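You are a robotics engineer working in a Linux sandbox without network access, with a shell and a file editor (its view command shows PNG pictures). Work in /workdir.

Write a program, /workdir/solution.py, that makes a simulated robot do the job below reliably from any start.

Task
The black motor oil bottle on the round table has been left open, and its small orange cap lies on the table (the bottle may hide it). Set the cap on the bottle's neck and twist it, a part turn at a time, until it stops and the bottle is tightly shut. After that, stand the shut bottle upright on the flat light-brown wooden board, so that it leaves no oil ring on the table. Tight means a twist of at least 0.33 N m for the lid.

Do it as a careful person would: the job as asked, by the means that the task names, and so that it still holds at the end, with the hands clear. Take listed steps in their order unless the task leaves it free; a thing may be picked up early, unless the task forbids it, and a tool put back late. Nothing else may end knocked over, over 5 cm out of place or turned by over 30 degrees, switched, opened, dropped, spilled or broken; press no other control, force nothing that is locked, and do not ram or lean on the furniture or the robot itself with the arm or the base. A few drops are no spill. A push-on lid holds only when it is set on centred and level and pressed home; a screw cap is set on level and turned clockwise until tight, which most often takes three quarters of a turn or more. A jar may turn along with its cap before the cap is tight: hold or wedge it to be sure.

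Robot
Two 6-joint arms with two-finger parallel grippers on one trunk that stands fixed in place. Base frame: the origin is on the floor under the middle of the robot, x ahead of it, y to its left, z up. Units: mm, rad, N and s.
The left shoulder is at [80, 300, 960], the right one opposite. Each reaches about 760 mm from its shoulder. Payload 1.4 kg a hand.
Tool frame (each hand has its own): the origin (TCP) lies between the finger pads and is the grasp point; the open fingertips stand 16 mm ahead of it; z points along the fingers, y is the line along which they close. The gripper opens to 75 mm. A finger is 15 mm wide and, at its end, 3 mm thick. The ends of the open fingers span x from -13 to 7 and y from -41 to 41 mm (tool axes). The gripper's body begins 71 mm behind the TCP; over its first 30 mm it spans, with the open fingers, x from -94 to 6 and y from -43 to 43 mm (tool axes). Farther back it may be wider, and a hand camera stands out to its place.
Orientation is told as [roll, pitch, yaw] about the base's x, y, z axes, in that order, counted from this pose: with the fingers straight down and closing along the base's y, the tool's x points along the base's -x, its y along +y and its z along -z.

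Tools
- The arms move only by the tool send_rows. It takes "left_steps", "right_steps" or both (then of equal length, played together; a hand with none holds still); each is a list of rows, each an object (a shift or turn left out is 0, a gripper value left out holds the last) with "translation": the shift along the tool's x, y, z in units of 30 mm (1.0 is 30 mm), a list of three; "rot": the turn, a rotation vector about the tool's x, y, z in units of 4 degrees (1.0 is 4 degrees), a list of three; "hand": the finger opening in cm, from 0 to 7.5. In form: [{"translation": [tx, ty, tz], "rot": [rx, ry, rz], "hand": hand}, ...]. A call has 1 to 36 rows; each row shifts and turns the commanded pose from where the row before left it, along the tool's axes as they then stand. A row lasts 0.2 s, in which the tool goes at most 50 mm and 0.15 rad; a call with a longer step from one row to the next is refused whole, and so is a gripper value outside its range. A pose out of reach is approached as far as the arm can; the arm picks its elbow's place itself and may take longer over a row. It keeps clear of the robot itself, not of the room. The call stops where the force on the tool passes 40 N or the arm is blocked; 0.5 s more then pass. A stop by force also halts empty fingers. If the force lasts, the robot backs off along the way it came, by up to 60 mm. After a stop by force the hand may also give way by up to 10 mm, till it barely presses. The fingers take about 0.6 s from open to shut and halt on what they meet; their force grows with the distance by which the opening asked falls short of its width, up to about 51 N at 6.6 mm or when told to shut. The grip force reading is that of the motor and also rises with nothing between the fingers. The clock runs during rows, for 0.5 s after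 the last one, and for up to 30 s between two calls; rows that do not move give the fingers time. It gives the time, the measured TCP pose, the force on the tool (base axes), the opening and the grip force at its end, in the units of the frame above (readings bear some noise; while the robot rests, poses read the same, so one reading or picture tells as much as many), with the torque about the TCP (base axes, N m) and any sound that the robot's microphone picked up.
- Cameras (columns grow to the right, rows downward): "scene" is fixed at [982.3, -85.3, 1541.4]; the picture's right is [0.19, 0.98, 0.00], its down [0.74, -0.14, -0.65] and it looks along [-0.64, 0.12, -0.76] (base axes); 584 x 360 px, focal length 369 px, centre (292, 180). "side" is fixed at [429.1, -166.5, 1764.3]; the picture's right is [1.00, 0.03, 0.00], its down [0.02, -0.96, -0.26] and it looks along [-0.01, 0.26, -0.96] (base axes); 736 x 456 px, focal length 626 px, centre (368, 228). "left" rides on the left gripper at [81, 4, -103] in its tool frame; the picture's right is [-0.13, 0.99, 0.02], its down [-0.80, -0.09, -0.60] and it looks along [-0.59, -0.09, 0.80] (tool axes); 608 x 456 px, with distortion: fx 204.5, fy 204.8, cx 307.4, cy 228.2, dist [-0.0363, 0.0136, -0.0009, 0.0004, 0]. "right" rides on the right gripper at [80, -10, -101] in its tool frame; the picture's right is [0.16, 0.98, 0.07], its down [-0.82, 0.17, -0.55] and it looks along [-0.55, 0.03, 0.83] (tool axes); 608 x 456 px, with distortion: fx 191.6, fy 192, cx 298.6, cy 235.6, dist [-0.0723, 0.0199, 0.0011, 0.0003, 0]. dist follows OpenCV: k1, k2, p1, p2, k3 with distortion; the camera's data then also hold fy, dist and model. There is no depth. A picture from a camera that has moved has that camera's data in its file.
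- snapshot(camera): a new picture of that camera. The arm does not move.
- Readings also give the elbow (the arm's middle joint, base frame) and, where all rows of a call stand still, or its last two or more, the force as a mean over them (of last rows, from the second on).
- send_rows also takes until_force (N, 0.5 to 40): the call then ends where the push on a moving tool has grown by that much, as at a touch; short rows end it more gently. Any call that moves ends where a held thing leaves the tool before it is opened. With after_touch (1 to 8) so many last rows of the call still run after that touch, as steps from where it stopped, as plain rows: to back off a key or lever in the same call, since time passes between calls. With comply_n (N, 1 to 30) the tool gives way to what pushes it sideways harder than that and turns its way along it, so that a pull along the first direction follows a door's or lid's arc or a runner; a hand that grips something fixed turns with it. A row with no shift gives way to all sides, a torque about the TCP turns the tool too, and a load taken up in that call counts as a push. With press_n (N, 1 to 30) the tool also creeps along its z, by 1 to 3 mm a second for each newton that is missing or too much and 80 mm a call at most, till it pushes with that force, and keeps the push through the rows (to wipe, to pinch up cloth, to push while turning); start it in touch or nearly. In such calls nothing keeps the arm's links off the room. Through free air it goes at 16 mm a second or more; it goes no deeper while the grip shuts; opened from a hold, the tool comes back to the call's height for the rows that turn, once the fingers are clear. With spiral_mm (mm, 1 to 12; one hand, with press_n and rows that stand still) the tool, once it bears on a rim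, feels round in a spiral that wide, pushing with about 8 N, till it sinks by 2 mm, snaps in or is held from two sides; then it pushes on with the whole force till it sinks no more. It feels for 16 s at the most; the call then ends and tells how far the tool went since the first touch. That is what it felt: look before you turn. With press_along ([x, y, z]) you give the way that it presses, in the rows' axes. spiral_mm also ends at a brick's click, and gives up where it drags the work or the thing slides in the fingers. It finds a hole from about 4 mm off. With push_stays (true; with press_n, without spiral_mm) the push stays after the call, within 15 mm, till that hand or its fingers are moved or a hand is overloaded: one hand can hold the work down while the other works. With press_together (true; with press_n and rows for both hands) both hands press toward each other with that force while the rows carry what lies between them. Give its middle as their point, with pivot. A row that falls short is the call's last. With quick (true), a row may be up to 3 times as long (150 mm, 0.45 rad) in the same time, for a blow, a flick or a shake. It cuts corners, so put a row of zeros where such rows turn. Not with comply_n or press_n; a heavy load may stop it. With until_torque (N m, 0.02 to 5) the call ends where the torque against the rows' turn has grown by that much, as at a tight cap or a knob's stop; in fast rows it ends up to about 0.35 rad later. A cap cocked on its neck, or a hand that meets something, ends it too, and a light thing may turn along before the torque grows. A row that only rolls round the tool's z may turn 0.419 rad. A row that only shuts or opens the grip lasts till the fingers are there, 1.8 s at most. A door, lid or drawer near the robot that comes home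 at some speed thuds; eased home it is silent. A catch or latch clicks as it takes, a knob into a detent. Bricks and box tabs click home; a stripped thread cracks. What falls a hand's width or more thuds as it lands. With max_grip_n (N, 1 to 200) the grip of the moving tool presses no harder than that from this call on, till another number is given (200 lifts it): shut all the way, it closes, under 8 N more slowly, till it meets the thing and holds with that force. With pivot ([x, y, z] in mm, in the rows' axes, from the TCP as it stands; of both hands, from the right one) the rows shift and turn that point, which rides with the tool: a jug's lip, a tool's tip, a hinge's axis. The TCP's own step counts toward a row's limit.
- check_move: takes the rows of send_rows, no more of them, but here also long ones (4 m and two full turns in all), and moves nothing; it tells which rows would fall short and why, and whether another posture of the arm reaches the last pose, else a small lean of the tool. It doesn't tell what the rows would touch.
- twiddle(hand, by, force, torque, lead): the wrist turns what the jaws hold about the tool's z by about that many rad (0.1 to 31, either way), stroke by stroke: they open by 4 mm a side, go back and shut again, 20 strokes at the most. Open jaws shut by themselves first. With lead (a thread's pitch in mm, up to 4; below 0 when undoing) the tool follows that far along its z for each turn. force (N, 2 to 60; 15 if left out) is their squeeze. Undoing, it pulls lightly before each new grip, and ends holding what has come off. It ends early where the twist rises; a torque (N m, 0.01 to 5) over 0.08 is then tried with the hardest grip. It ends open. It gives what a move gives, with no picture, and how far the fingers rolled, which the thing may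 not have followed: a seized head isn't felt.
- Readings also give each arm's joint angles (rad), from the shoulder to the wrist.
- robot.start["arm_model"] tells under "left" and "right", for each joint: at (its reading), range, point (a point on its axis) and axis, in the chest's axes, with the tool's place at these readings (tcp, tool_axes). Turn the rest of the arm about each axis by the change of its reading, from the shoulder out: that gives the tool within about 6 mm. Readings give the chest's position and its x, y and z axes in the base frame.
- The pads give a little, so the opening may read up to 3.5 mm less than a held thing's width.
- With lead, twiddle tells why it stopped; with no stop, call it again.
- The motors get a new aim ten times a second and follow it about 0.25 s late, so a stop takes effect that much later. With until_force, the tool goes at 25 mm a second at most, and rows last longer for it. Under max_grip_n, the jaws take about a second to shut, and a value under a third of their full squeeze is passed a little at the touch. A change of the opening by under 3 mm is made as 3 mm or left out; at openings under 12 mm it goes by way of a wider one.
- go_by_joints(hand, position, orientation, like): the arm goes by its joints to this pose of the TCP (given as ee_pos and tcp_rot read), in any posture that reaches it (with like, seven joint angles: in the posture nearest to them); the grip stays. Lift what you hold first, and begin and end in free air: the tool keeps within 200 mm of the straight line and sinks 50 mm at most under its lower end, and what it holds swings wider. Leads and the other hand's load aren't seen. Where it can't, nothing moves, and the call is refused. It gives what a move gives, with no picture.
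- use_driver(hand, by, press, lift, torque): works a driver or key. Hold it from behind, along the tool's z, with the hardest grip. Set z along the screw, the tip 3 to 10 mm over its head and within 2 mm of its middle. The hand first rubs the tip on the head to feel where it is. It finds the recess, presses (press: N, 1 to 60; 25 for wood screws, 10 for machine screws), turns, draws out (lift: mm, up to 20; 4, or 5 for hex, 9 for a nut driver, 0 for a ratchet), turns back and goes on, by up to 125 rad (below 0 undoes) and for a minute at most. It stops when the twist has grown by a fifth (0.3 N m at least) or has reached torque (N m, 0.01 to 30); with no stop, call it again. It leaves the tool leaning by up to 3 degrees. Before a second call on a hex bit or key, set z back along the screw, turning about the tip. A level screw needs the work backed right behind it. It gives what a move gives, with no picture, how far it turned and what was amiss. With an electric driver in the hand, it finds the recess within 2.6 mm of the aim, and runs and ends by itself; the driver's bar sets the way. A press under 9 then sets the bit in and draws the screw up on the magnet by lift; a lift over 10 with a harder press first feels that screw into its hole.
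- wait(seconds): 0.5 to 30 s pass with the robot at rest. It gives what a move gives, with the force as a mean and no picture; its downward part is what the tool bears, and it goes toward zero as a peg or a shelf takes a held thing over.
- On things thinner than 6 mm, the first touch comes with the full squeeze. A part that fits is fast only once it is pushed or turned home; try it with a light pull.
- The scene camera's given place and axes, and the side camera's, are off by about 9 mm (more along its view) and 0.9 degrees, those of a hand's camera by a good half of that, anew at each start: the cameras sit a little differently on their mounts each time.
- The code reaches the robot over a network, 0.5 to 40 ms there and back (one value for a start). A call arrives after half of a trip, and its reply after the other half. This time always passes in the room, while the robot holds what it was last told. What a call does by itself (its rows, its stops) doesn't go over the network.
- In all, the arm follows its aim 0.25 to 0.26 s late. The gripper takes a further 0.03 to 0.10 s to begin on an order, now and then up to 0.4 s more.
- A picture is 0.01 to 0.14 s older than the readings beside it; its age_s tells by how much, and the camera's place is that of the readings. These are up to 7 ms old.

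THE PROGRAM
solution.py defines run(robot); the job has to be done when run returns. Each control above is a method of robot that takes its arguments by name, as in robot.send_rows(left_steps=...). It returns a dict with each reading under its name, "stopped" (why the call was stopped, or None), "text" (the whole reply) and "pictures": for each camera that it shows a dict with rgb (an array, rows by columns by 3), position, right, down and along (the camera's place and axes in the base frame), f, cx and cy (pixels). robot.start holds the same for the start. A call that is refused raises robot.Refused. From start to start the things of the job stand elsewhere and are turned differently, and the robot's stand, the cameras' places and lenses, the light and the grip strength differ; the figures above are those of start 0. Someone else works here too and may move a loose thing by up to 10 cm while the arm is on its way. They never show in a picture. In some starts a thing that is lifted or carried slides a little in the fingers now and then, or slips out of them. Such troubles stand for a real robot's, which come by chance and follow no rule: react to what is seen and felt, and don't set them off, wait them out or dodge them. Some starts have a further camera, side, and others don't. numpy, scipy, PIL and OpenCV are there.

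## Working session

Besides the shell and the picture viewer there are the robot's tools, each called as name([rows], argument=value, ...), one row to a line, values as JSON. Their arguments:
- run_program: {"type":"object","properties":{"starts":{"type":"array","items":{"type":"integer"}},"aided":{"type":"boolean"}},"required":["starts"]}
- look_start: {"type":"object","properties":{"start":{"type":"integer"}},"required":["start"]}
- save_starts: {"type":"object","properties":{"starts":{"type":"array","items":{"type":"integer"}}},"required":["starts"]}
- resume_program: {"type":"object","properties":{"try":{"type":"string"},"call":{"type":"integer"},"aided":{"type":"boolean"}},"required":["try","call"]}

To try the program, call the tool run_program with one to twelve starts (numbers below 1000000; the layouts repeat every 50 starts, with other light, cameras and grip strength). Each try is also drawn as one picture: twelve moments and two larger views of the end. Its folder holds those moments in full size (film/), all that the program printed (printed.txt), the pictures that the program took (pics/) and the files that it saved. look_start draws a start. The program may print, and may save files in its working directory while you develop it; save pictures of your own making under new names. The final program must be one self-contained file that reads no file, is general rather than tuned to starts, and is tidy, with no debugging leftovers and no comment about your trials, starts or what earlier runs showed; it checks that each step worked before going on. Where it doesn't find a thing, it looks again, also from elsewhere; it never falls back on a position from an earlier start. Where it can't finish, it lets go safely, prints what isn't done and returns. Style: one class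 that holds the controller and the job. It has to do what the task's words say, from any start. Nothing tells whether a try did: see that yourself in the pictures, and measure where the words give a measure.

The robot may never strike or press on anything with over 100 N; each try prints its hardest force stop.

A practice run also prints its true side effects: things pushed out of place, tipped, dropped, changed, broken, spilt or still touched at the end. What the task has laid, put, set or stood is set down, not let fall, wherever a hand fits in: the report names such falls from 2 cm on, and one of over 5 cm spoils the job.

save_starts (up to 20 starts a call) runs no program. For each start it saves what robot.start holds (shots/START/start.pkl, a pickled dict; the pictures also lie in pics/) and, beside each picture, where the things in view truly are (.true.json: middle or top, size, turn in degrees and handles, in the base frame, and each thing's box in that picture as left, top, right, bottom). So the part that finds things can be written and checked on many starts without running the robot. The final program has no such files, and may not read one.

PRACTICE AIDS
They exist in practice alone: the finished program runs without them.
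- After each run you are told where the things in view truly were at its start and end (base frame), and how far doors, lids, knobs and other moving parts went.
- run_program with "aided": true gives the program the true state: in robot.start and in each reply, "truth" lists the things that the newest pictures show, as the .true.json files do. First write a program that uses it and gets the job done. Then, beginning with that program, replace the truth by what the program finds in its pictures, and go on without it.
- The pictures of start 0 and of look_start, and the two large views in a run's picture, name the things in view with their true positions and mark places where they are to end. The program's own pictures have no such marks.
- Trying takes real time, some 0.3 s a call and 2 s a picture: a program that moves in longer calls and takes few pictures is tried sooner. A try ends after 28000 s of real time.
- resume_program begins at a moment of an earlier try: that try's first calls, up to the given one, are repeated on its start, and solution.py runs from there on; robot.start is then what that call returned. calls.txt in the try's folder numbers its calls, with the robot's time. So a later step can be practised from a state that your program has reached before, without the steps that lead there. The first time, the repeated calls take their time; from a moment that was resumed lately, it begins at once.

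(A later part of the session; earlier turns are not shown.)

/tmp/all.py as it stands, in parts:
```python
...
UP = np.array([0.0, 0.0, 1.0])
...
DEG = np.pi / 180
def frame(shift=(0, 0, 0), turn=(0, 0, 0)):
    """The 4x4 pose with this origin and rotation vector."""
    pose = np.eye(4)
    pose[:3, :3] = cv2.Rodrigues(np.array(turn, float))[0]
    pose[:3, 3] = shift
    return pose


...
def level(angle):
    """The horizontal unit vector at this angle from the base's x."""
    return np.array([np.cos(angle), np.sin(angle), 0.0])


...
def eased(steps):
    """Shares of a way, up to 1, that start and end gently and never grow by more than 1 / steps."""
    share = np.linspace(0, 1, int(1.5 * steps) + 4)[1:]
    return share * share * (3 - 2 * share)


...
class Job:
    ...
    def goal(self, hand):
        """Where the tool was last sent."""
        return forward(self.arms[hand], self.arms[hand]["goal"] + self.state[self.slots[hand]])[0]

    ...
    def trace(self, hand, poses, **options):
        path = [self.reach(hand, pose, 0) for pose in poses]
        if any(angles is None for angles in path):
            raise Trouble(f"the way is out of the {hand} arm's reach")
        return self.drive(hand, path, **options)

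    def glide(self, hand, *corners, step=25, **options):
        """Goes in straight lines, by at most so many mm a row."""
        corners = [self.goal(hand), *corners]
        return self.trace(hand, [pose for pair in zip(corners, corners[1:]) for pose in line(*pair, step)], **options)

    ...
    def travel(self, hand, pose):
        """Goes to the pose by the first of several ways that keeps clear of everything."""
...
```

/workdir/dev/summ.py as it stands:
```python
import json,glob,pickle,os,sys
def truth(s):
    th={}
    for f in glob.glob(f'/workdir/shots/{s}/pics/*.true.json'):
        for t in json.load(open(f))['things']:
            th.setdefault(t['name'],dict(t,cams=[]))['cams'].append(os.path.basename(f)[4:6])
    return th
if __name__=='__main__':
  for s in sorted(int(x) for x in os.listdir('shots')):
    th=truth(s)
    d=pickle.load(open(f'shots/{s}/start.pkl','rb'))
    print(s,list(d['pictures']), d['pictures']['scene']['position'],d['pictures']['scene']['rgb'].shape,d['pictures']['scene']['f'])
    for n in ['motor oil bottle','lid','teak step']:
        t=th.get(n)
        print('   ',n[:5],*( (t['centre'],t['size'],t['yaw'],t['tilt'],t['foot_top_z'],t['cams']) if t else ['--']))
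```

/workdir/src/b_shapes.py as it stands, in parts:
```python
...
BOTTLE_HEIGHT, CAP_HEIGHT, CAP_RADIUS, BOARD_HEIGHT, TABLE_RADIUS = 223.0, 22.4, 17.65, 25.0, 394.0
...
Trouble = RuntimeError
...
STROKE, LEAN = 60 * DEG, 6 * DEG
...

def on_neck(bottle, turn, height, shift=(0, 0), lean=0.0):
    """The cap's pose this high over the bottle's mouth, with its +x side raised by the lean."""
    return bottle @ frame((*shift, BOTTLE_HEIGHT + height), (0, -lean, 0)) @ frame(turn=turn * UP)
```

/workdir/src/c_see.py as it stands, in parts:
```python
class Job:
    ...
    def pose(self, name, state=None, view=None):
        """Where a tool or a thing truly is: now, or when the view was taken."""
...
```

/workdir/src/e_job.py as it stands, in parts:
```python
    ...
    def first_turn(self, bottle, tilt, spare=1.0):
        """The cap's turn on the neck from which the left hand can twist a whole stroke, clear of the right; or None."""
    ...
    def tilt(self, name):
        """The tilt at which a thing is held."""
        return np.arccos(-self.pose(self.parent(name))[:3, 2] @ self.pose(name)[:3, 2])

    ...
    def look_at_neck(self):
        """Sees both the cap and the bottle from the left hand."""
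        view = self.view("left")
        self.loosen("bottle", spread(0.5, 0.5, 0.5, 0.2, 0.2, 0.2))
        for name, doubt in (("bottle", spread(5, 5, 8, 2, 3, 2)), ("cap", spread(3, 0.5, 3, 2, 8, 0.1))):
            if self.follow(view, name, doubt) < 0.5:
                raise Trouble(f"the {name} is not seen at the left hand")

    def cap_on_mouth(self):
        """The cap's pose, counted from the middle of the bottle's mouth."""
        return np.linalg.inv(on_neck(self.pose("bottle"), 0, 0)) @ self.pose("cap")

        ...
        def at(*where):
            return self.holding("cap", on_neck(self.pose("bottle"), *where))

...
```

```bash
cd /workdir; cat src/d_move.py
```

```text
    # Moving

    def send(self, hand, rows, **options):
        """Plays the rows, and tells whether they ran to their end."""
        arm = self.arms[hand]
        for first in range(0, len(rows), 36):
            self.now = self.robot.send_rows(**{hand + "_steps": rows[first:first + 36]}, **options)
            if self.now["stopped"] or "out of reach" in self.now["text"]:
                arm.update(aim=self.angles(hand), goal=self.angles(hand), sense=np.zeros(6), load=0.0)
                if "until_torque" in options and "torque" in str(self.now["stopped"]):
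                    return False
                raise Trouble(f"the {hand} arm stopped: {self.now['stopped'] or 'out of reach'}")
        return True

    def drive(self, hand, path, load=None, **options):
        """Follows true joint angles, leading each joint by its friction and by its sag under the load (N)."""
        arm, rows = self.arms[hand], []
        loads = np.linspace(arm["load"], arm["load"] if load is None else load, len(path) + 1)[1:]
        for angles, arm["load"] in zip(path, loads):
            goal = angles - self.state[self.slots[hand]]
            arm["sense"] = np.clip(arm["sense"] + (goal - arm["goal"]) / 0.001, -1, 1)
            aim = goal + FRICTION * arm["sense"] + forward(arm, angles)[1][2] * arm["load"] / STIFFNESS
            step = np.linalg.inv(forward(arm, arm["aim"])[0]) @ forward(arm, aim)[0]
            rows.append({"translation": (step[:3, 3] / 30).tolist(), "rot": (rotvec(step) / (4 * DEG)).tolist()})
            arm.update(goal=goal, aim=aim)
        return self.send(hand, rows, **options)

    def goal(self, hand):
        """Where the tool was last sent."""
        return forward(self.arms[hand], self.arms[hand]["goal"] + self.state[self.slots[hand]])[0]

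    def reach(self, hand, pose, margin=0.05):
        """True joint angles for the pose, or None if they or their readings are too near the arm's limits."""
        arm = self.arms[hand]
        angles = inverse(arm, pose, margin)
        if angles is not None:
            low, high = (arm["limits"].T - angles + self.state[self.slots[hand]])
            if max(low.max(), -high.min()) < -margin:
                return angles
        return None

    def trace(self, hand, poses, **options):
        path = [self.reach(hand, pose, 0) for pose in poses]
        if any(angles is None for angles in path):
            raise Trouble(f"the way is out of the {hand} arm's reach")
        return self.drive(hand, path, **options)

    def glide(self, hand, *corners, step=25, **options):
        """Goes in straight lines, by at most so many mm a row."""
        corners = [self.goal(hand), *corners]
        return self.trace(hand, [pose for pair in zip(corners, corners[1:]) for pose in line(*pair, step)], **options)

    def grip(self, hand, opening, squeeze=200):
        self.send(hand, [{"hand": opening / 10}, {}], max_grip_n=squeeze)
        return self.now[hand + "_gripper_width"]

    def balls(self, hand, angles=None, opening=None):
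        angles = self.angles(hand) + self.state[self.slots[hand]] if angles is None else angles
        return arm_balls(self.arms[hand], angles, opening or self.now[hand + "_gripper_width"])

    def clutter(self):
        """For each place on the table, its distance from unknown things: patches that no view showed bare."""
        ground = apply(self.pose("top"), GROUND).reshape(-1, 3)
        covered = np.linalg.norm(ground - self.pose("table")[:3, 3], axis=1) < TABLE_RADIUS - 30
        for name, pose in self.stood:
            covered &= gap(SHAPES[name][0][0], apply(np.linalg.inv(pose), ground)) > 20
        covered = ndimage.binary_opening(covered.reshape(self.bare.shape) & (self.bare < 0.7) & self.bare.any(), np.ones((7, 7)))
        return np.minimum(ndimage.distance_transform_edt(~covered) * 5, 200) if covered.any() else covered + 200.0

    def room(self, *names):
        """A function that gives the least gap between some balls and these things, arms or the clutter."""
        things = {name: self.pose(name) for name in names if name in self.anchors}
        arms = [self.balls(name) for name in names if name in self.arms]
        clutter, top = self.clutter(), self.pose("top")[2, 3]

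        def least_gap(balls):
            beside = ndimage.map_coordinates(clutter, ((balls[:, :2] - GROUND[0, 0, :2]) / 5).T, order=1, cval=200)
            trunk = np.maximum(balls[:, 0] - TRUNK_FRONT, balls[:, 2] - TRUNK_TOP)
            return min(np.min(np.minimum(trunk, np.maximum(beside, balls[:, 2] - top - CLUTTER_HEIGHT)) - balls[:, 3]), 200,
                       *(off(balls, *thing) for thing in things.items()), *(between(balls, arm) for arm in arms))
        return least_gap

    def travel(self, hand, pose):
        """Goes to the pose by the first of several ways that keeps clear of everything."""
        room = self.room("table", "board", "bottle", *(other for other in self.arms if other != hand))
        start, height = self.goal(hand), self.pose("top")[2, 3] + BOTTLE_HEIGHT + 60
        up, down = (frame(UP * max(height - end[2, 3], 0)) @ end for end in (start, pose))
        back, rest, ways = pose @ frame((0, 0, -50)), lookout(hand, 0), []
        for stops in ([], [back], [down], [up], [up, down], [rest], [up, rest, down]):
            corners = [self.arms[hand]["goal"] + self.state[self.slots[hand]]] + [self.reach(hand, stop, 0) for stop in (*stops, pose)]
            if all(angles is not None for angles in corners):
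                path = []
                for one, other in zip(corners, corners[1:]):
                    tools = [forward(self.arms[hand], angles)[0] for angles in np.linspace(one, other, 6)]
                    path += [one + (other - one) * share for share in eased(max(map(apart, tools, tools[1:])) * 5 / 26)]
                gaps = [room(self.balls(hand, angles)) for angles in path]
                ways.append((min(gaps) - min(gaps[0] - 3, gaps[-1] - 3, 30), min(gaps), path))
                if ways[-1][0] >= 0:
                    break
        shortfall, least, path = max(ways, key=lambda way: way[0], default=(-1, -1, None))
        if shortfall < 0 and least < 8:
            raise Trouble(f"the {hand} arm finds no clear way")
        self.drive(hand, path)
```

```bash
cd /workdir; cat src/e_job.py; cat dev/wrap.py dev/build.sh
```

```text
    # Planning

    def cap_plan(self):
        """The cap's pose, turned the way the left hand is to take it, and the hand's tilt."""
        place, room, plans = self.pose("cap")[:3, 3], self.room("board"), []
        straight = heading_of(place - self.arms["left"]["point"][0])
        for turn, tilt in itertools.product(range(-50, 51, 5), (35, 40, 45, 50)):
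            cap = frame(place, (straight + turn * DEG) * UP)
            angles = self.reach("left", cap_grip(cap, tilt * DEG))
            if angles is not None:
                free = room(self.balls("left", angles, CAP_OPENING))
                plans.append((min(free, 15) - 0.2 * abs(turn) - 0.6 * tilt, cap, tilt * DEG))
        if not plans:
            raise Trouble("the cap is out of reach")
        return max(plans, key=lambda plan: plan[0])[1:]

    def can_take(self, hand, bottle, tilt, room, spare=1.0):
        path = [self.reach(hand, bottle_grip(bottle, tilt, back), 0.07 * spare) for back in (0, 90)]
        return all(angles is not None for angles in path) and all(room(self.balls(hand, angles, OPEN)) > 8 for angles in path)

    def first_turn(self, bottle, tilt, spare=1.0):
        """The cap's turn on the neck from which the left hand can twist a whole stroke, clear of the right; or None."""
        holder = self.reach("right", bottle_grip(bottle, FLAT), 0)
        for turn in np.array([-40, -50, -60]) * DEG:
            path = [self.reach("left", cap_grip(on_neck(bottle, turn - stroke, height), tilt), 0.05 * spare)
                    for stroke in (0, STROKE) for height in (-25, 30)]
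            if holder is None or any(angles is None for angles in path):
                return None
            if between(self.balls("left", path[0], CAP_OPENING), self.balls("right", holder, 62)) > 5 * spare:
                return turn
        return None

    def choose_spot(self, hand, tilt):
        """The best near place for the held bottle, and what it allows.

        0: the right hand can hold on there while the left fetches the cap and twists it on; 1: only while it
        fetches the cap; 2: the left can fetch the cap once the bottle is let go.
        """
        def rank(spot, spare):
            if (off(fetch, "bottle", spot) < 13 * spare or not self.can_take(hand, spot, tilt, room, spare)
                    or not self.can_take("right", spot, FLAT, room, spare)):
                return 3
            if between(fetch, self.balls("right", self.reach("right", bottle_grip(spot, FLAT)), 62)) < 13 * spare:
                return 2
            return 0 if self.first_turn(spot, cap_tilt, spare) is not None else 3 if fetched else 1

        fetched, room = self.parent("cap") != "top", self.room("board")
        if fetched:
            fetch, cap_tilt = np.zeros((1, 4)), self.tilt("cap") if self.parent("cap") == "left" else 35 * DEG
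        else:
            cap, cap_tilt = self.cap_plan()
            path = [self.reach("left", cap_grip(cap @ frame(shift), cap_tilt), 0) for shift in ((0, 0, 0), (-32, 0, 0), (-32, 0, 75))]
            fetch = np.vstack([self.balls("left", angles, CAP_OPENING) for angles in path if angles is not None])
        here, middle = self.upright(self.pose("bottle")), self.pose("table")[:3, 3]
        best = (rank(here, 1.0), here) if hand == "right" and tilt == FLAT else (3, None)
        floor_room = room if fetched else self.room("board", "cap")
        places = apply(self.pose("top"), GROUND[:56:2, ::2]).reshape(-1, 3)
        options = itertools.product(places[np.linalg.norm(places - middle, axis=1) < TABLE_RADIUS], np.arange(0, 71, 10) * DEG)
        for place, heading in sorted(options, key=lambda option: np.linalg.norm(option[0] - here[:3, 3]) + 40 * abs(option[1] - 0.6)):
            if best[0] == 0:
                break
            spot = frame(place, heading * UP)
            foot = np.c_[apply(spot, [(-22, 0, 10), (0, 0, 10), (22, 0, 10)]), np.full(3, 32)]
            if np.linalg.norm(foot[:, :3] - middle, axis=1).max() < TABLE_RADIUS - 42 and floor_room(foot) > 12:
                best = min(best, (rank(spot, 1.7), spot), key=lambda option: option[0])
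        if best[0] == 3:
            raise Trouble("there is no place for the bottle that both hands reach")
        return best

    def upright(self, pose, height=0.0):
        return frame((*pose[:2, 3], self.pose("top")[2, 3] + height), heading_of(pose[:3, 0]) * UP)

    def tilt(self, name):
        """The tilt at which a thing is held."""
        return np.arccos(-self.pose(self.parent(name))[:3, 2] @ self.pose(name)[:3, 2])

    # The steps of the job

    def survey(self, names):
        """Raises both hands and finds the things, looking from more places until all are found."""
        views = []
        for number in (1, 2, 3):
            for hand in self.arms:
                if self.parent("bottle") != hand:
                    self.travel(hand, lookout(hand, number))
            views += [self.view(camera) for camera in self.cameras()]
            names = [name for name in names if not self.find(name, views)]
            if not names:
                break
        else:
            raise Trouble(f"the {names[0]} is nowhere in sight")
        self.stood += [(name, self.pose(name)) for name in ("bottle", "board")]
        for view in views:
            self.carve(view)

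    def get_bearings(self):
        """Learns how the hands' cameras sit from the fingers that they show, and raises the hands."""
        self.suppose("table", "floor", frame((780, 100, 728)), spread(100, 100, 12, 0.05, 0.05, 0.05))
        for hand in self.arms:
            self.fit(self.view(hand, self.robot.start["pictures"][hand]), "fingers")
            self.glide(hand, lookout(hand, 0))

    def bottle_plan(self):
        """The hand, its tilt, and the end of the bottle from which it can be taken."""
        room = self.room("board", "table")
        grips = [("right", FLAT)] + [("left", FLAT), ("left", STEEP)] * (self.parent("cap") != "left") + [("right", STEEP)]
        for (hand, tilt), turn in itertools.product(grips, (0, np.pi)):
            if self.can_take(hand, self.pose("bottle") @ frame(turn=turn * UP), tilt, room):
                return hand, tilt, turn
        raise Trouble("neither hand can take the bottle")

    def take_bottle(self):
        """Grips the bottle from one narrow end, looking twice on the way in."""
        hand, tilt, turn = self.bottle_plan()
        self.attach("bottle", "top", spread(0, 0, 0, 0, 0, 0), turn)
        other, planned = "left" if hand == "right" else "right", self.pose("bottle")
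        self.travel(other, lookout(other, 0))
        self.travel(hand, bottle_grip(planned, tilt, 90))
        for back in (72, 0):
            self.check(hand, "bottle")
            if apart(planned, self.pose("bottle")) > 25:
                raise Trouble("the bottle has moved")
            self.glide(hand, bottle_grip(self.pose("bottle"), tilt, back), step=12)
        if not 55 < self.grip(hand, 0) < 68:
            raise Trouble("the bottle is not between the fingers")
        self.suppose("bottle", hand, self.centred("bottle", hand), spread(2, 0.7, 1.5, 1, 1, 1))

    def centred(self, name, hand):
        """The thing's pose once the closing fingers have shifted it to their middle."""
        tool, pose = self.pose(hand), self.pose(name)
        return frame(tool[:3, 1] * (tool[:3, 1] @ (tool - pose)[:3, 3])) @ pose

    def holding(self, name, pose):
        """The tool's pose that puts the held thing at this pose."""
        return pose @ np.linalg.inv(self.pose(name)) @ self.pose(self.parent(name))

    def carry_bottle(self, spot):
        """Takes the bottle's weight, and carries it low over the board and the cap to above the spot."""
        hand = self.parent("bottle")
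        lifted, above = (self.upright(pose, BOARD_HEIGHT + 17) for pose in (self.pose("bottle"), spot))
        self.glide(hand, self.holding("bottle", lifted), step=5, load=self.weight)
        give = np.sum(forward(self.arms[hand], self.angles(hand))[1][2] ** 2 / STIFFNESS)
        self.weight = np.clip(self.weight + (lifted - self.pose("bottle"))[2, 3] / give, 0, 12)
        self.glide(hand, self.holding("bottle", lifted), load=self.weight)
        self.glide(hand, self.holding("bottle", above), step=14)

    def lower_bottle(self, spot):
        """Sets the bottle down, and lets what lies under it take its weight."""
        hand = self.parent("bottle")
        self.glide(hand, self.holding("bottle", frame(-2 * UP) @ spot), step=6)
        self.trace(hand, [self.holding("bottle", spot)] * 6, load=0)
        if abs(self.pose("bottle")[2, 3] - spot[2, 3]) > 15:
            raise Trouble("the bottle does not stand where it was set")

    def release_bottle(self):
        hand, bottle, tilt = self.parent("bottle"), self.pose("bottle"), self.tilt("bottle")
        self.grip(hand, OPEN)
        bottle = frame(bottle[:3, 3], heading_of(bottle[:3, 0]) * UP)
        self.suppose("bottle", "top", bottle, spread(3, 3, 3, 0.1, 0.1, 2))
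        self.glide(hand, bottle_grip(bottle, tilt, 90), step=14)

    def make_room(self):
        """Has the right hand hold the bottle where the left hand can do its next step; the left may have to turn it first."""
        while True:
            if self.parent("bottle") == "top":
                self.take_bottle()
            hand, tilt = self.parent("bottle"), FLAT if self.tilt("bottle") > (FLAT + STEEP) / 2 else STEEP
            rank, spot = self.choose_spot(hand, tilt)
            if apart(spot, self.upright(self.pose("bottle"))) > 1:
                self.carry_bottle(spot)
                self.lower_bottle(spot)
            if hand == "right" and tilt == FLAT and rank < 2:
                return
            self.release_bottle()
            self.check(hand, "bottle")
            if rank == 2:
                self.travel(hand, lookout(hand, 0))
                return

    def take_cap(self):
        """Grips the cap, draws it back from under whatever may overhang it, and lifts it."""
        planned, tilt = self.cap_plan()
        self.attach("cap", "top", spread(0, 0, 0, 0, 0, 0), heading_of(planned[:3, 0]) - heading_of(self.pose("cap")[:3, 0]))
        self.grip("left", CAP_OPENING)
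        self.travel("left", cap_grip(planned @ frame((-30, 0, 75)), tilt))
        for shift in ((-15, 0, 28), (0, 0, 0)):
            self.check("left", "cap")
            if np.linalg.norm((self.pose("cap") - planned)[:3, 3]) > 15:
                raise Trouble("the cap has moved")
            self.glide("left", cap_grip(self.pose("cap") @ frame(shift), tilt), step=7)
        if abs(self.grip("left", 0, CAP_SQUEEZE) - 2 * CAP_RADIUS + 1) > 3:
            raise Trouble("the cap is not between the fingers")
        self.suppose("cap", "left", self.centred("cap", "left"), spread(1.5, 0.4, 1.5, 1, 2, 0.1))
        back = frame(-32 * planned[:3, 0] + 3 * UP) @ self.goal("left")
        self.glide("left", back, frame(60 * UP) @ back, step=10)

    def look_at_neck(self):
        """Sees both the cap and the bottle from the left hand."""
        view = self.view("left")
        self.loosen("bottle", spread(0.5, 0.5, 0.5, 0.2, 0.2, 0.2))
        for name, doubt in (("bottle", spread(5, 5, 8, 2, 3, 2)), ("cap", spread(3, 0.5, 3, 2, 8, 0.1))):
            if self.follow(view, name, doubt) < 0.5:
                raise Trouble(f"the {name} is not seen at the left hand")

    def cap_on_mouth(self):
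        """The cap's pose, counted from the middle of the bottle's mouth."""
        return np.linalg.inv(on_neck(self.pose("bottle"), 0, 0)) @ self.pose("cap")

    def seat_cap(self):
        """Hooks the cap's near edge over the neck, pushes it against the neck till it drops on, and levels it."""
        def at(*where):
            return self.holding("cap", on_neck(self.pose("bottle"), *where))

        turn = self.first_turn(self.pose("bottle"), self.tilt("cap")) or -40 * DEG
        self.travel("left", at(turn - STROKE, 30))
        self.look_at_neck()
        self.glide("left", at(turn, 25))
        self.look_at_neck()
        for short, aside in ((3, 0), (3, 0), (6, 0), (3, 2.5), (3, -2.5), (0, 0)):
            self.glide("left", at(turn, 10, (-short, aside), LEAN), step=6)
            self.look_at_neck()
            self.glide("left", at(turn, -6, (-short, aside), LEAN), step=3)
            self.glide("left", at(turn, -11, (9 - short, aside), LEAN), step=2)
            if self.cap_on_mouth()[2, 3] < -4:
                self.glide("left", at(turn, -20, self.cap_on_mouth()[:2, 3]), step=4)
                self.look_at_neck()
                if self.cap_on_mouth()[2, 3] < -11:
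                    return turn
            self.glide("left", at(turn, 22), step=8)
        raise Trouble("the cap does not go on the neck")

    def twist_cap(self, turn):
        """Turns the cap clockwise, stroke by stroke, until it twice stands up to more than the torque asked."""
        tilt, stops = self.tilt("cap"), 0
        for _ in range(14):
            middle, height = self.cap_on_mouth()[:2, 3], self.cap_on_mouth()[2, 3]
            poses = [self.holding("cap", on_neck(self.pose("bottle"), turn - STROKE * share, height - 5, middle))
                     for share in np.linspace(0, 1, 18)]
            self.trace("left", poses[:1] * 2)
            self.trace("left", poses[1:], until_torque=TIGHT + 0.15)
            stops = stops + 1 if self.now["left_moment"][2] > TIGHT + 0.15 else 0
            self.suppose("cap", "bottle", on_neck(self.pose("bottle"), 0, -17.5), spread(0.5, 0.5, 2, 1, 1, 0.1))
            self.glide("left", self.pose("left"))
            self.grip("left", CAP_OPENING)
            if stops == 2:
                break
            self.glide("left", cap_grip(on_neck(self.pose("bottle"), turn, -17.5), tilt))
            self.look_at_neck()
            self.glide("left", cap_grip(on_neck(self.pose("bottle"), turn, -17.5), tilt))
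            if abs(self.grip("left", 0, CAP_SQUEEZE) - 2 * CAP_RADIUS + 1) > 3:
                raise Trouble("the cap is not between the fingers")
            self.attach("cap", "left", spread(0.5, 0.5, 0.5, 1, 1, 0.1), turn)
        else:
            raise Trouble("the cap does not come tight")
        self.glide("left", frame(50 * UP) @ self.goal("left") @ frame((0, 0, -20)), step=12)
        self.look_at_neck()
        self.tight = True

    def stand_on_board(self):
        self.grip("left", OPEN)
        self.travel("left", lookout("left", 1))
        self.check("left", "board")
        board, room, spots = self.pose("board"), self.room("board"), []
        for turn in np.arange(0, 360, 10) * DEG:
            spot = board @ frame(BOARD_HEIGHT * UP, turn * UP)
            if self.can_take("right", spot, FLAT, room):
                spots.append((abs(np.sin(turn)) + apart(spot, self.pose("bottle")) / 500, spot))
        spot = min(spots, key=lambda option: option[0])[1]
        self.carry_bottle(spot)
        self.lower_bottle(spot)
        self.release_bottle()
        self.travel("right", lookout("right", 1))

    def work(self):
        self.get_bearings()
        self.survey(["bottle", "table", "board", "cap"])
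        self.make_room()
        self.take_cap()
        self.make_room()
        self.twist_cap(self.seat_cap())
        self.stand_on_board()


def run(robot):
    Job(robot).work()


# ---- practice wrapper (not part of the final program)
import sys, pickle, time, traceback
_NAMES = dict(bottle='motor oil bottle', cap='lid', board='teak step')
class _Spy:
    def __init__(s, robot): s.rb = robot; s.start = robot.start; s.Refused = robot.Refused; s.log = [('start', {}, robot.start)]; s.truth = robot.start.get('truth')
    def __getattr__(s, n):
        def f(**kw):
            r = getattr(s.rb, n)(**kw); s.log.append((n, kw, r)); s.truth = r.get('truth') or s.truth
            x = [l for l in r['text'].split('\n') if 'heard' in l or 'stop' in l or 'of reach' in l]
            if x: print(f'   !{len(s.log) - 1}', ' | '.join(x)[:230])
            return r
        return f
def _fmt(a):
    if isinstance(a, np.ndarray) and a.shape == (4, 4): return f"{a[:3, 3].round().astype(int)}"
    if isinstance(a, dict): return a.get('camera', '')
    if isinstance(a, (float, np.floating)): return f'{a:.2f}'
    if isinstance(a, (str, int, bool, np.bool_)) or a is None: return str(a)
    return ''
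def _err(J, n):
    t = {t['name']: t for t in J.robot.truth or []}.get(_NAMES.get(n))
    if not t or n not in J.anchors: return ''
    P = J.pose(n); c = apply(P, UP * dict(bottle=111.5, cap=11.2, board=12.5)[n])
    return f"{n}@{np.array(t['centre']).astype(int)}y{t['yaw']:.0f}t{t['tilt']} e{(c - t['centre']).round().astype(int)}" + (f"{wrap(heading_of(P[:3, 0]) / DEG - t['yaw'], 180):+.0f}" if n != 'cap' else '')
def _mouth(J):
    if 'cap' not in J.anchors or 'bottle' not in J.anchors: return ''
    M = J.cap_on_mouth()
    return f"mouth{M[:3, 3]}ax{M[:2, 2] / DEG}" if np.linalg.norm(M[:3, 3]) < 45 else ''
def _hook(name, after=None):
    f = getattr(Job, name, None)
    if f is None: return
    def g(J, *a, **k):
        if not after: print(f"#{len(J.robot.log) - 1} t={J.now['t']:.0f} {name}", *map(_fmt, a))
        r = f(J, *a, **k)
        if after:
            x = after(J, a, r)
            if x: print(f" {len(J.robot.log) - 1} {name}", x)
        return r
    setattr(Job, name, g)
def _drive(J, a, r):
    h = a[0]; D = J.pose(h)[:3, 3] - J.goal(h)[:3, 3]
    return f"{h[0]} {_fmt(J.goal(h))} d{D} " + (f"Mz={J.now['left_moment'][2]},{J.now['right_moment'][2]} " + _mouth(J) + ' ' + _err(J, 'cap') if h == 'left' and _mouth(J) else ' '.join(_err(J, n) for n in ('bottle', 'cap') if J.parent(n) == h)) + (f" W={J.weight:.1f}" if J.arms[h]['load'] else '')
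for _n in 'survey take_bottle carry_bottle lower_bottle release_bottle take_cap seat_cap twist_cap stand_on_board recover inspect right_cap'.split(): _hook(_n)
_hook('drive', _drive)
_hook('grip', lambda J, a, r: f"{a[0][0]} {a[1]} -> {r} g={J.now[a[0] + '_grasp_force']}")
_hook('find', lambda J, a, r: f"{a[0]} {r} {max(J.dbg)[1]} {_err(J, a[0])}")
_hook('follow', lambda J, a, r: f"{a[0]['camera'][:2]} {a[1]} {r:.2f} {_err(J, a[1])} {_mouth(J) if a[1] == 'cap' else ''}")
_hook('choose_spot', lambda J, a, r: f"{r[0]} {_fmt(r[1])} {heading_of(r[1][:3, 0]) / DEG:.0f}")
def run(robot, out='out.txt'):
    keep = sys.stdout
    if out: sys.stdout = open(out, 'w', buffering=1)
    np.set_printoptions(precision=1, suppress=True, linewidth=200); spy = _Spy(robot); J = Job(spy)
    try: J.work()
    except Exception: print('CRASH', traceback.format_exc()[-700:])
    print('END', J.now['t'], *(_err(J, n) for n in _NAMES), 'cpu', round(time.process_time()))
    if out: pickle.dump(spy.log, open('log.pkl', 'wb'))
    sys.stdout = keep
    return None if out else J
#!/bin/bash
cd /workdir
if [ "$1" = final ]; then cat src/[a-z]_*.py | grep -v '#DBG' > solution.py; else cat src/[a-z]_*.py dev/wrap.py > solution.py; fi
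python3 -c "import ast;ast.parse(open('solution.py').read())"
```

```bash
cd /workdir; cat runs/017_start18/out.txt; ls runs; cat dev/replay.py; cat dev/lib.py
```

```text
 1 drive l [ 350  290 1025] d[-0.7  0.3 -0.9] 
 2 drive r [ 350 -290 1025] d[-1.3 -0.5 -0.7] 
#2 t=6 survey 
 3 drive l [ 440  180 1025] d[-0.1  1.2  0.1] 
 4 drive r [ 420 -200 1025] d[-1.3 -1.  -1. ] 
 8 find bottle True [0.79, 1.0, 0.95, 0.5] bottle@[462 120 844]y-163t0 e[10  1 -1]-0
 8 find table True [0.62, 0.76, 0.65, 0.82] 
 8 find board True [0.94, 0.99, 0.96, 0.92] board@[575  -7 745]y52t0 e[13  1 -2]-1
 8 find cap True [0.92, 0.89, 0.0] cap@[576 166 743]y-60t0 e[13  2 -1]
#8 t=11 take_bottle
 9 drive l [ 350  290 1025] d[-0.3 -0.9  0.9] 
 10 drive r [380  96 883] d[-1.4  0.8  0.2] 
 11 follow ri bottle 0.90 bottle@[462 120 844]y-163t0 e[11  2  0]-0 
 12 drive r [398 100 881] d[-1.   0.1 -1.6] 
 13 follow ri bottle 0.86 bottle@[462 120 844]y-163t0 e[11  2  0]-0 
 14 drive r [468 121 862] d[-1.2  1.6  0.2] 
 15 grip r 0 -> 62.1 g=51.3
 15 choose_spot 0 [460  70 732] 30
#15 t=33 carry_bottle [460  70 732]
 16 drive r [467 122 905] d[ -3.3  -0.6 -11.3] bottle@[458 121 872]y-163t3 e[11  2  2]+0 W=4.3
 17 drive r [467 122 905] d[-1.4  2.5 -2.8] bottle@[460 124 880]y-163t2 e[11  2  3]+0 W=5.5
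 18 drive r [455  67 905] d[0.  2.1 2.9] bottle@[448  72 886]y-150t1 e[12  0  3]-0 W=5.5
#18 t=40 lower_bottle [460  70 732]
 19 drive r [455  67 861] d[0.9 3.4 8.1] bottle@[449  73 849]y-150t1 e[12  1  1]+0 W=5.5
 20 drive r [455  67 863] d[-0.7  1.6  0.4] bottle@[448  71 844]y-150t1 e[11  1  0]+0
#20 t=45 take_cap
 21 grip l 54 -> 54.1 g=0.0
 22 drive l [557 176 828] d[-0.8  0.6  1. ] 
 23 follow le cap 0.74 cap@[576 166 743]y-60t0 e[13  2  1] 
 24 drive l [570 173 781] d[-1.   0.4  0.6] 
 25 follow le cap 0.76 cap@[576 166 743]y-60t0 e[12  3  0] 
 26 drive l [584 170 753] d[-0.7  1.2  1.4] 
 27 grip l 0 -> 34.7 g=18.5
 28 drive l [553 177 816] d[-1.2  2.5 -4.4] cap@[545 175 800]y-61t0 e[12  4  0]
 28 choose_spot 0 [460  71 732] 30
#28 t=63 seat_cap
 29 drive l [ 459   75 1008] d[-1.6  1.1 -3.5] Mz=0.04,0.01 mouth[-0.9  2.  26.6]ax[ 0.4 -0.8] cap@[447  72 992]y-116t2 e[12  0  1]
 30 follow le bottle 0.86 bottle@[448  71 844]y-150t1 e[12  0  1]-0 
 30 follow le cap 0.74 cap@[447  72 992]y-116t2 e[11  1  1] mouth[-1.1  0.6 25.3]ax[-0.2 -2.8]
 31 drive l [ 455   75 1003] d[ 0.3  1.2 -0.4] Mz=-0.12,-0.02 mouth[ 0.8  1.2 24.6]ax[ 0.1 -0.4] cap@[447  72 991]y-57t1 e[12  3  1]
 32 follow le bottle 0.70 bottle@[448  71 844]y-150t1 e[12  1  1]-0 
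 32 follow le cap 0.75 cap@[447  72 991]y-57t1 e[12  3  2] mouth[-1.4 -0.1 24.7]ax[-0.2 -0.8]
 33 drive l [452  74 988] d[-0.3  0.4 -2.1] Mz=-0.03,0.02 mouth[-3.1  0.8  7.9]ax[-6.  -0.7] cap@[445  72 974]y-57t7 e[11  2  2]
 34 follow le bottle 0.67 bottle@[448  71 844]y-150t1 e[12 -1  4]-0 
 34 follow le cap 0.80 cap@[445  72 974]y-57t7 e[11  2  2] mouth[-0.2 -1.5  4.9]ax[-5.2 -2.9]
 35 drive l [448  74 975] d[ 0.8 -0.9  2.2] Mz=0.01,0.01 mouth[-2.7 -1.3 -3.8]ax[-6.2  0.1] cap@[443  71 965]y-58t8 e[11  2  2]
 36 drive l [456  78 970] d[-1.9 -2.4  6.5] Mz=0.05,0.07 mouth[ 3.1 -0.9 -4.4]ax[-6.2  0.8] cap@[447  71 965]y-58t9 e[12  4  1]
 37 drive l [457  76 961] d[ 0.5 -1.4 15.9] Mz=0.0,0.0 mouth[ 3.2 -2.7 -3.9]ax[-1.7  1.7] cap@[449  70 966]y-58t6 e[13  4  1]
 38 follow le bottle 0.64 bottle@[449  70 844]y-150t0 e[13  0  3]-1 
 38 follow le cap 0.78 cap@[449  70 966]y-58t6 e[12  4  1] mouth[ 1.3 -2.2 -2.9]ax[-1.6  1.3]
 39 drive l [ 455   77 1002] d[-2.   1.1  5.6] Mz=-0.04,-0.08 mouth[-0.9  1.2 27.7]ax[-0.5  0.1] cap@[445  74 996]y-58t4 e[12  3  2]
 40 drive l [451  75 990] d[-0.6  0.3 -2.5] Mz=-0.01,-0.04 mouth[-3.5  0.8  7.5]ax[-5.9 -0.9] cap@[444  72 975]y-57t8 e[10  2  2]
 41 follow le bottle 0.69 bottle@[449  70 844]y-150t0 e[13  0  4]-0 
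 41 follow le cap 0.82 cap@[444  72 975]y-57t8 e[11  3  2] mouth[-2.3  2.1  6.8]ax[-5.8 -0.8]
 42 drive l [451  73 974] d[0.7 1.3 1.6] Mz=-0.03,-0.08 mouth[-1.7  0.8 -4.4]ax[-6.  -0.3] cap@[445  71 965]y-58t8 e[11  3  1]
 43 drive l [459  78 969] d[-3.  -1.4  5.7] Mz=0.07,-0.12 mouth[ 2.6  0.3 -5.2]ax[-6.   0.2] cap@[448  70 964]y-58t8 e[12  5  1]
 44 drive l [458  77 961] d[ 0.  -0.4 12.4] Mz=-0.01,-0.05 mouth[ 2.7 -0.9 -7.5]ax[-1.1  1. ] cap@[450  70 962]y-58t5 e[12  5  1]
 45 follow le bottle 0.57 bottle@[450  69 844]y-150t0 e[13  1  3]-0 
 45 follow le cap 0.81 cap@[450  70 962]y-58t5 e[12  4  1] mouth[ 1.4 -1.9 -6.8]ax[-1.1  0.9]
 46 drive l [ 456   77 1002] d[-1.6 -0.   0.5] Mz=-0.07,-0.04 mouth[-1.2 -0.  22.4]ax[-0.3 -0.6] cap@[446  73 990]y-57t4 e[12  3  2]
 47 drive l [448  73 990] d[ 0.   0.4 -0.8] Mz=-0.06,-0.03 mouth[-5.9  0.5  9.2]ax[-5.8 -0.4] cap@[442  71 977]y-57t8 e[11  2  2]
 48 follow le bottle 0.68 bottle@[449  70 844]y-150t0 e[14  0  4]+0 
 48 follow le cap 0.83 cap@[442  71 977]y-57t8 e[11  3  2] mouth[-4.7  1.9  8.9]ax[-5.7 -0.2]
 49 drive l [448  72 974] d[-0.3  1.   2.3] Mz=-0.04,0.03 mouth[-5.7  0.9 -3.6]ax[-6.2  0. ] cap@[442  69 965]y-57t9 e[11  3  1]
 50 drive l [456  76 969] d[-2.8 -0.4  6.5] Mz=0.06,0.02 mouth[ 0.3  1.  -4.3]ax[-6.1  0.6] cap@[446  70 965]y-58t9 e[12  5  1]
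 51 drive l [456  76 960] d[ 1.7 -0.4 13.5] Mz=-0.01,-0.02 mouth[ 1.9 -0.8 -6.4]ax[-1.2  1.6] cap@[450  70 963]y-57t6 e[12  4  1]
 52 follow le bottle 0.58 bottle@[450  69 844]y-150t0 e[13  1  3]-0 
 52 follow le cap 0.79 cap@[450  70 963]y-57t6 e[12  4  1] mouth[ 1.2 -1.9 -5.9]ax[-1.2  1.5]
 53 drive l [ 455   77 1002] d[-0.8  1.8  1.6] Mz=0.0,-0.05 mouth[ 0.3  0.7 23.6]ax[-0.1 -0.3] cap@[446  73 992]y-57t4 e[12  4  2]
 54 drive l [449  77 990] d[ 0.   0.4 -1.2] Mz=-0.01,-0.04 mouth[-2.9  3.   8.9]ax[-5.6 -0.5] cap@[443  74 976]y-57t8 e[11  3  3]
 55 follow le bottle 0.65 bottle@[449  70 844]y-150t0 e[14 -1  3]+0 
 55 follow le cap 0.81 cap@[443  74 976]y-57t8 e[11  3  2] mouth[-2.   4.4  8.5]ax[-5.5 -0.4]
 56 drive l [450  75 974] d[0.4 0.7 2.1] Mz=-0.06,-0.03 mouth[-2.3  2.7 -3.9]ax[-6.1  0.3] cap@[444  72 964]y-57t9 e[11  3  2]
 57 drive l [458  80 969] d[-2.5 -2.3  6. ] Mz=0.03,-0.01 mouth[ 2.6  1.5 -5. ]ax[-5.9  0.9] cap@[447  71 964]y-58t9 e[13  5  1]
 58 drive l [458  77 960] d[ 0.2 -0.9 12.9] Mz=-0.02,-0.01 mouth[ 2.6 -0.3 -7. ]ax[-0.9  1.3] cap@[449  70 962]y-57t6 e[13  5  1]
 59 follow le bottle 0.57 bottle@[450  69 844]y-150t0 e[13  1  3]+0 
 59 follow le cap 0.79 cap@[449  70 962]y-57t6 e[12  4  1] mouth[ 1.6 -1.6 -6.7]ax[-0.9  1.2]
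 60 drive l [ 455   77 1002] d[-1.3  0.   1.9] Mz=-0.05,-0.07 mouth[-1.  -0.7 23.8]ax[ 0.  -0.1] cap@[446  72 992]y-57t4 e[11  4  2]
 61 drive l [451  73 990] d[-0.2  0.2 -1.3] Mz=-0.04,-0.01 mouth[-3.1 -2.1  8.7]ax[-5.9 -0.5] cap@[445  70 977]y-57t8 e[11  2  2]
 62 follow le bottle 0.66 bottle@[449  70 844]y-150t1 e[14  0  4]+0 
 62 follow le cap 0.79 cap@[445  70 977]y-57t8 e[11  3  2] mouth[-1.9 -1.1  8.5]ax[-5.8 -0.3]
 63 drive l [452  71 974] d[0.8 0.1 2.5] Mz=-0.03,0.03 mouth[-2.3 -2.6 -3.4]ax[-5.9  0.1] cap@[446  68 965]y-57t9 e[11  3  2]
 64 drive l [460  76 969] d[-3.5 -3.5  7.9] Mz=0.06,0.1 mouth[ 1.2 -3.9 -3.1]ax[-6.2  0.8] cap@[448  66 966]y-58t9 e[13  5  1]
 65 drive l [ 454   77 1002] d[-0.9  0.2 -1.3] Mz=0.03,-0.03 mouth[-0.8  0.4 20.8]ax[ 0.2 -0.1] cap@[445  70 989]y-57t4 e[12  6  2]
 66 drive l [453  75 990] d[ 0.   0.7 -1.6] Mz=0.01,0.03 mouth[0.3 0.8 8.4]ax[-6.  -0.5] cap@[446  72 976]y-57t8 e[11  3  2]
 67 follow le bottle 0.68 bottle@[449  70 844]y-150t0 e[14 -1  4]+0 
 67 follow le cap 0.82 cap@[446  72 976]y-57t8 e[11  3  3] mouth[0.  1.3 8.7]ax[-5.8 -0.4]
 68 drive l [454  74 974] d[0.1 0.5 5.6] Mz=-0.06,0.01 mouth[ 0.4  0.5 -0.3]ax[-6.3  0.3] cap@[447  71 968]y-57t9 e[11  3  2]
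 69 drive l [462  78 969] d[-5.2 -3.2  6.3] Mz=0.07,-0.04 mouth[ 2.7 -0.2 -4.7]ax[-5.6  0.4] cap@[449  69 964]y-58t9 e[12  5  1]
 70 drive l [459  75 960] d[-0.8 -0.3 13.2] Mz=-0.01,-0.03 mouth[ 2.2 -0.9 -6.7]ax[-0.6  0.7] cap@[450  69 962]y-58t5 e[12  5  1]
 71 follow le bottle 0.60 bottle@[450  69 844]y-150t0 e[14  1  3]+0 
 71 follow le cap 0.80 cap@[450  69 962]y-58t5 e[12  4  2] mouth[ 1.6 -2.1 -6.6]ax[-0.7  0.5]
 72 drive l [ 455   77 1002] d[-0.5 -1.1  0.1] Mz=-0.03,-0.01 mouth[-0.9 -1.7 22. ]ax[-0.  -0.5] cap@[447  71 990]y-57t4 e[11  3  2]
CRASH Traceback (most recent call last):
  File "solution.py", line 1073, in run
    try: J.work()
         ~~~~~~^^
  File "solution.py", line 1014, in work
    self.twist_cap(self.seat_cap())
                   ~~~~~~~~~~~~~^^
  File "solution.py", line 1054, in g
    r = f(J, *a, **k)
  File "solution.py", line 964, in seat_cap
    raise Trouble("the cap does not go on the neck")
RuntimeError: the cap does not go on the neck

END 152.0 bottle@[450  69 844]y-150t0 e[13  1  3]+0 cap@[447  71 990]y-57t4 e[11  3  2] board@[575  -7 745]y52t0 e[14  1 -1]-1 cpu 14
003_start0
004_start37
005_start37
006_start37
007_start37
008_start37
009_start19
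009_start21
009_start37
010_start37
011_start37
012_start0
012_start21
012_start30
012_start35
012_start7
013_start7
015_start18
016_start18
017_start18
"""replay.py RUN [call[:zoom]...]: reruns the current source on a logged try; overlays at these snapshot calls."""
from lib import *
import lib,io,contextlib
exec(open('/workdir/dev/wrap.py').read(),lib.__dict__)
class Done(BaseException): pass
class Fake:
    class Refused(Exception): pass
    def __init__(s,log,want,cb): s.log=log; s.i=0; s.start=log[0][2]; s.want=want; s.cb=cb; s.pending=[]
    def flush(s):
        for i,J,v in s.pending: s.cb(i,J,v)
        s.pending=[]
    def __getattr__(s,n):
        def f(**kw):
            if n!='snapshot':
                s.flush()
                if s.want and s.i>=max(s.want): raise Done
            s.i+=1
            if s.i>=len(s.log) or s.log[s.i][0]!=n or kw.get('camera')!=s.log[s.i][1].get('camera'): print('DIVERGED',s.i); raise Done
            return s.log[s.i][2]
        return f
_view=Job.view
def replay(d,want=(),cb=None):
    F=Fake(pickle.load(open(d+'/log.pkl','rb')),want,cb)
    def view(J,c,p=None):
        v=_view(J,c,p); F.J=J
        if F.i in want: F.pending.append((F.i,J,v))
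        return v
    Job.view=view; out=io.StringIO()
    with contextlib.redirect_stdout(out):
        try: lib.run(F,None)
        except Done: pass
        F.flush()
    return out.getvalue(),F
if __name__=='__main__':
    d=glob.glob('/workdir/runs/'+sys.argv[1]+'*')[0] if '_start' not in sys.argv[1] else '/workdir/runs/'+sys.argv[1]; W={int(a.split(':')[0]):a.split(':')[1:] for a in sys.argv[2:]}; ims=[]
    def cb(i,J,v):
        k=int(W[i][0]) if W[i] else 1; im=overlay(J,v,None,k,.65)
        if W[i]:
            n=W[i][1] if len(W[i])>1 else 'bottle'; c=(project(v['lens'],apply(np.linalg.inv(J.eye(v))@J.pose(n,view=v),UP*(200 if n=='bottle' else 10)))*k).astype(int)
            im=cv2.getRectSubPix(im,(520,390),(float(c[0])+.5,float(c[1])+.5))
        cv2.putText(im,str(i),(5,20),0,.7,(0,0,255),2); ims.append(im)
    out,F=replay(d,W,cb); open('/workdir/dev/replay.txt','w').write(out)
    if ims: montage(ims,min(3,len(ims)))
import sys,os,glob,pickle,time
os.environ['OMP_NUM_THREADS']='1'; os.environ['OPENBLAS_NUM_THREADS']='1'
sys.path.insert(0,'/workdir/dev')
from summ import truth
SRC=''.join(open(f).read() for f in sorted(glob.glob('/workdir/src/[a-z]_*.py'))); open('/tmp/all.py','w').write(SRC); exec(compile(SRC,'/tmp/all.py','exec'))
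cv2.setNumThreads(1)
np.set_printoptions(precision=1,suppress=True,linewidth=200)
NAMES=dict(bottle='motor oil bottle',cap='lid',board='teak step',box='rag box')
def true_poses(th):
    if isinstance(th,list): th={t['name']:t for t in th}
    O={k:frame(th[n]['centre'][:2]+[th['teak step']['foot_top_z'][0]],th[n]['yaw']*DEG*UP) for k,n in NAMES.items() if n in th}
    b=th['rag box']; O['table']=frame(apply(frame(b['centre'][:2]+[O['board'][2,3]],(b['yaw']+83)*DEG*UP),[101,-174,0]))
    return O
class Stub:
    def __init__(s,start): s.start=start
def shot(s): return pickle.load(open(f'/workdir/shots/{s}/start.pkl','rb'))
SHOTS=sorted(int(x) for x in os.listdir('/workdir/shots'))
def overlay(J,v,names=None,k=1,gamma=1):
    im=cv2.resize((255*(v['rgb'][:,:,::-1]/255)**gamma).astype(np.uint8),None,fx=k,fy=k,interpolation=cv2.INTER_CUBIC)
    for n in names or list(J.anchors)+(['fingers'] if v['camera'] in J.arms and J.now[v['camera']+'_gripper_width']>74 else []):
        M,pieces=J.outline(v,n,J.state)
        for p,_,_ in pieces:
            X=apply(M,p)
            for u in ((project(v['lens'],X[X[:,2]>10])+.5)*k).astype(int):
                if 0<=u[0]<im.shape[1] and 0<=u[1]<im.shape[0]: im[u[1]:u[1]+1+(k>2),u[0]:u[0]+1+(k>2)]=(0,255,0) if n!='cap' else (255,255,0)
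    return im
def montage(ims,n,size=(520,390),out='/workdir/dev/m.png'):
    ims=[cv2.resize(i,size,interpolation=cv2.INTER_AREA) if i.shape[1::-1]!=size else i for i in ims]
    while len(ims)%n: ims.append(ims[0]*0)
    cv2.imwrite(out,np.vstack([np.hstack(ims[i:i+n]) for i in range(0,len(ims),n)]))
```

```bash
cd /workdir/dev; python3 replay.py 017 30:4 32:4 41:4 45:4 25:4:cap 13:4; echo ok
```

```text
ok
```

View /workdir/dev/m.png

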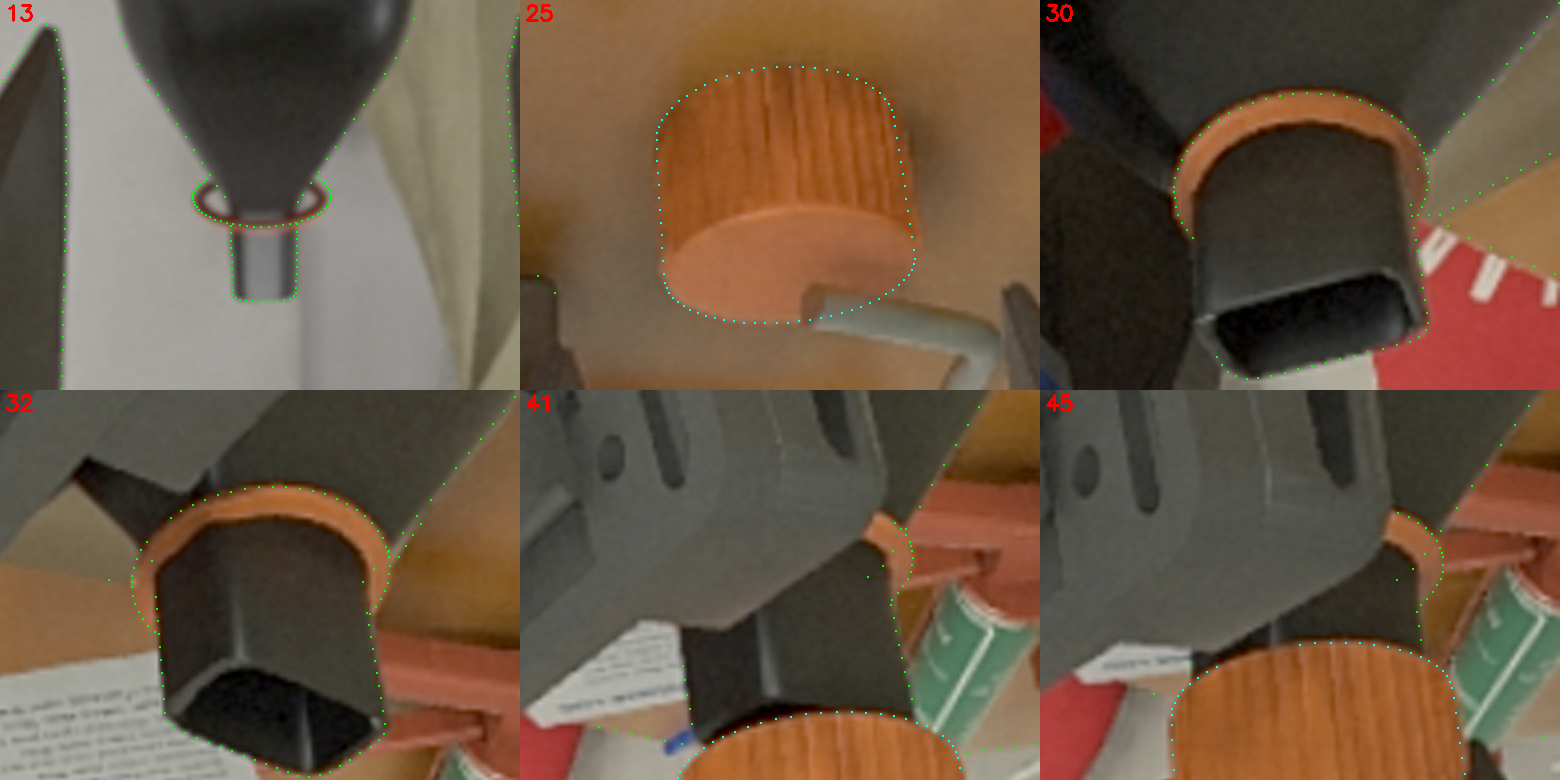

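```bash
cd /workdir; python3 - <<'E'
import re
s=open('src/b_shapes.py').read()
a=s.index('def on_neck(')
s=s[:a]+'''def on_neck(bottle, turn, height, shift=(0, 0), lean=(0, 0)):
    """The cap's pose this high over the bottle's mouth, leaning about the bottle's x and y."""
    return bottle @ frame((*shift, BOTTLE_HEIGHT + height), (*lean, 0)) @ frame(turn=turn * UP)
'''
open('src/b_shapes.py','w').write(s)
s=open('src/e_job.py').read()
a=s.index('        turn = self.first_turn(self.pose("bottle"), self.tilt("cap")) or'); b=s.index('    def twist_cap')
s=s[:a]+'''        turn = self.first_turn(self.pose("bottle"), self.tilt("cap")) or -40 * DEG
        start, lean = turn - STROKE + 5 * DEG, (0, -LEAN)
        self.travel("left", at(turn - 10 * DEG, 25))
        self.look_at_neck()
        self.glide("left", at(start, 22))
        self.look_at_neck()
        for short, aside in ((3, 0), (3, 0), (3, 2.5), (3, -2.5), (6, 0), (0, 0)):
            self.glide("left", at(start, 8, (-short, aside), lean), step=6)
            self.look_at_neck()
            self.glide("left", at(start, -6, (-short, aside), lean), step=3)
            self.glide("left", at(start, -9, (9 - short, aside), lean), step=2)
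            self.glide("left", at(start, -10, (7 - short, aside)), step=4)
            middle = self.cap_on_mouth()[:2, 3]
            wobble = 3 * DEG * np.sin(np.linspace(0, np.pi, 24))[:, None] * [level(angle)[:2] for angle in np.linspace(0, 4 * np.pi, 24)]
            self.trace("left", [at(start, -12, middle, way) for way in wobble])
            if self.cap_on_mouth()[2, 3] < -5:
                middle = self.cap_on_mouth()[:2, 3]
                self.trace("left", [at(start + (turn - start) * share, -12 - 10 * share, middle) for share in eased(10)])
                self.look_at_neck()
                if self.cap_on_mouth()[2, 3] < -12:
                    return turn
            self.glide("left", frame(UP * 36) @ self.goal("left"), at(start, 22), step=10)
        raise Trouble("the cap does not go on the neck")

'''+s[b:]
open('src/e_job.py','w').write(s)
E
dev/build.sh
```

```text
(no output)
```

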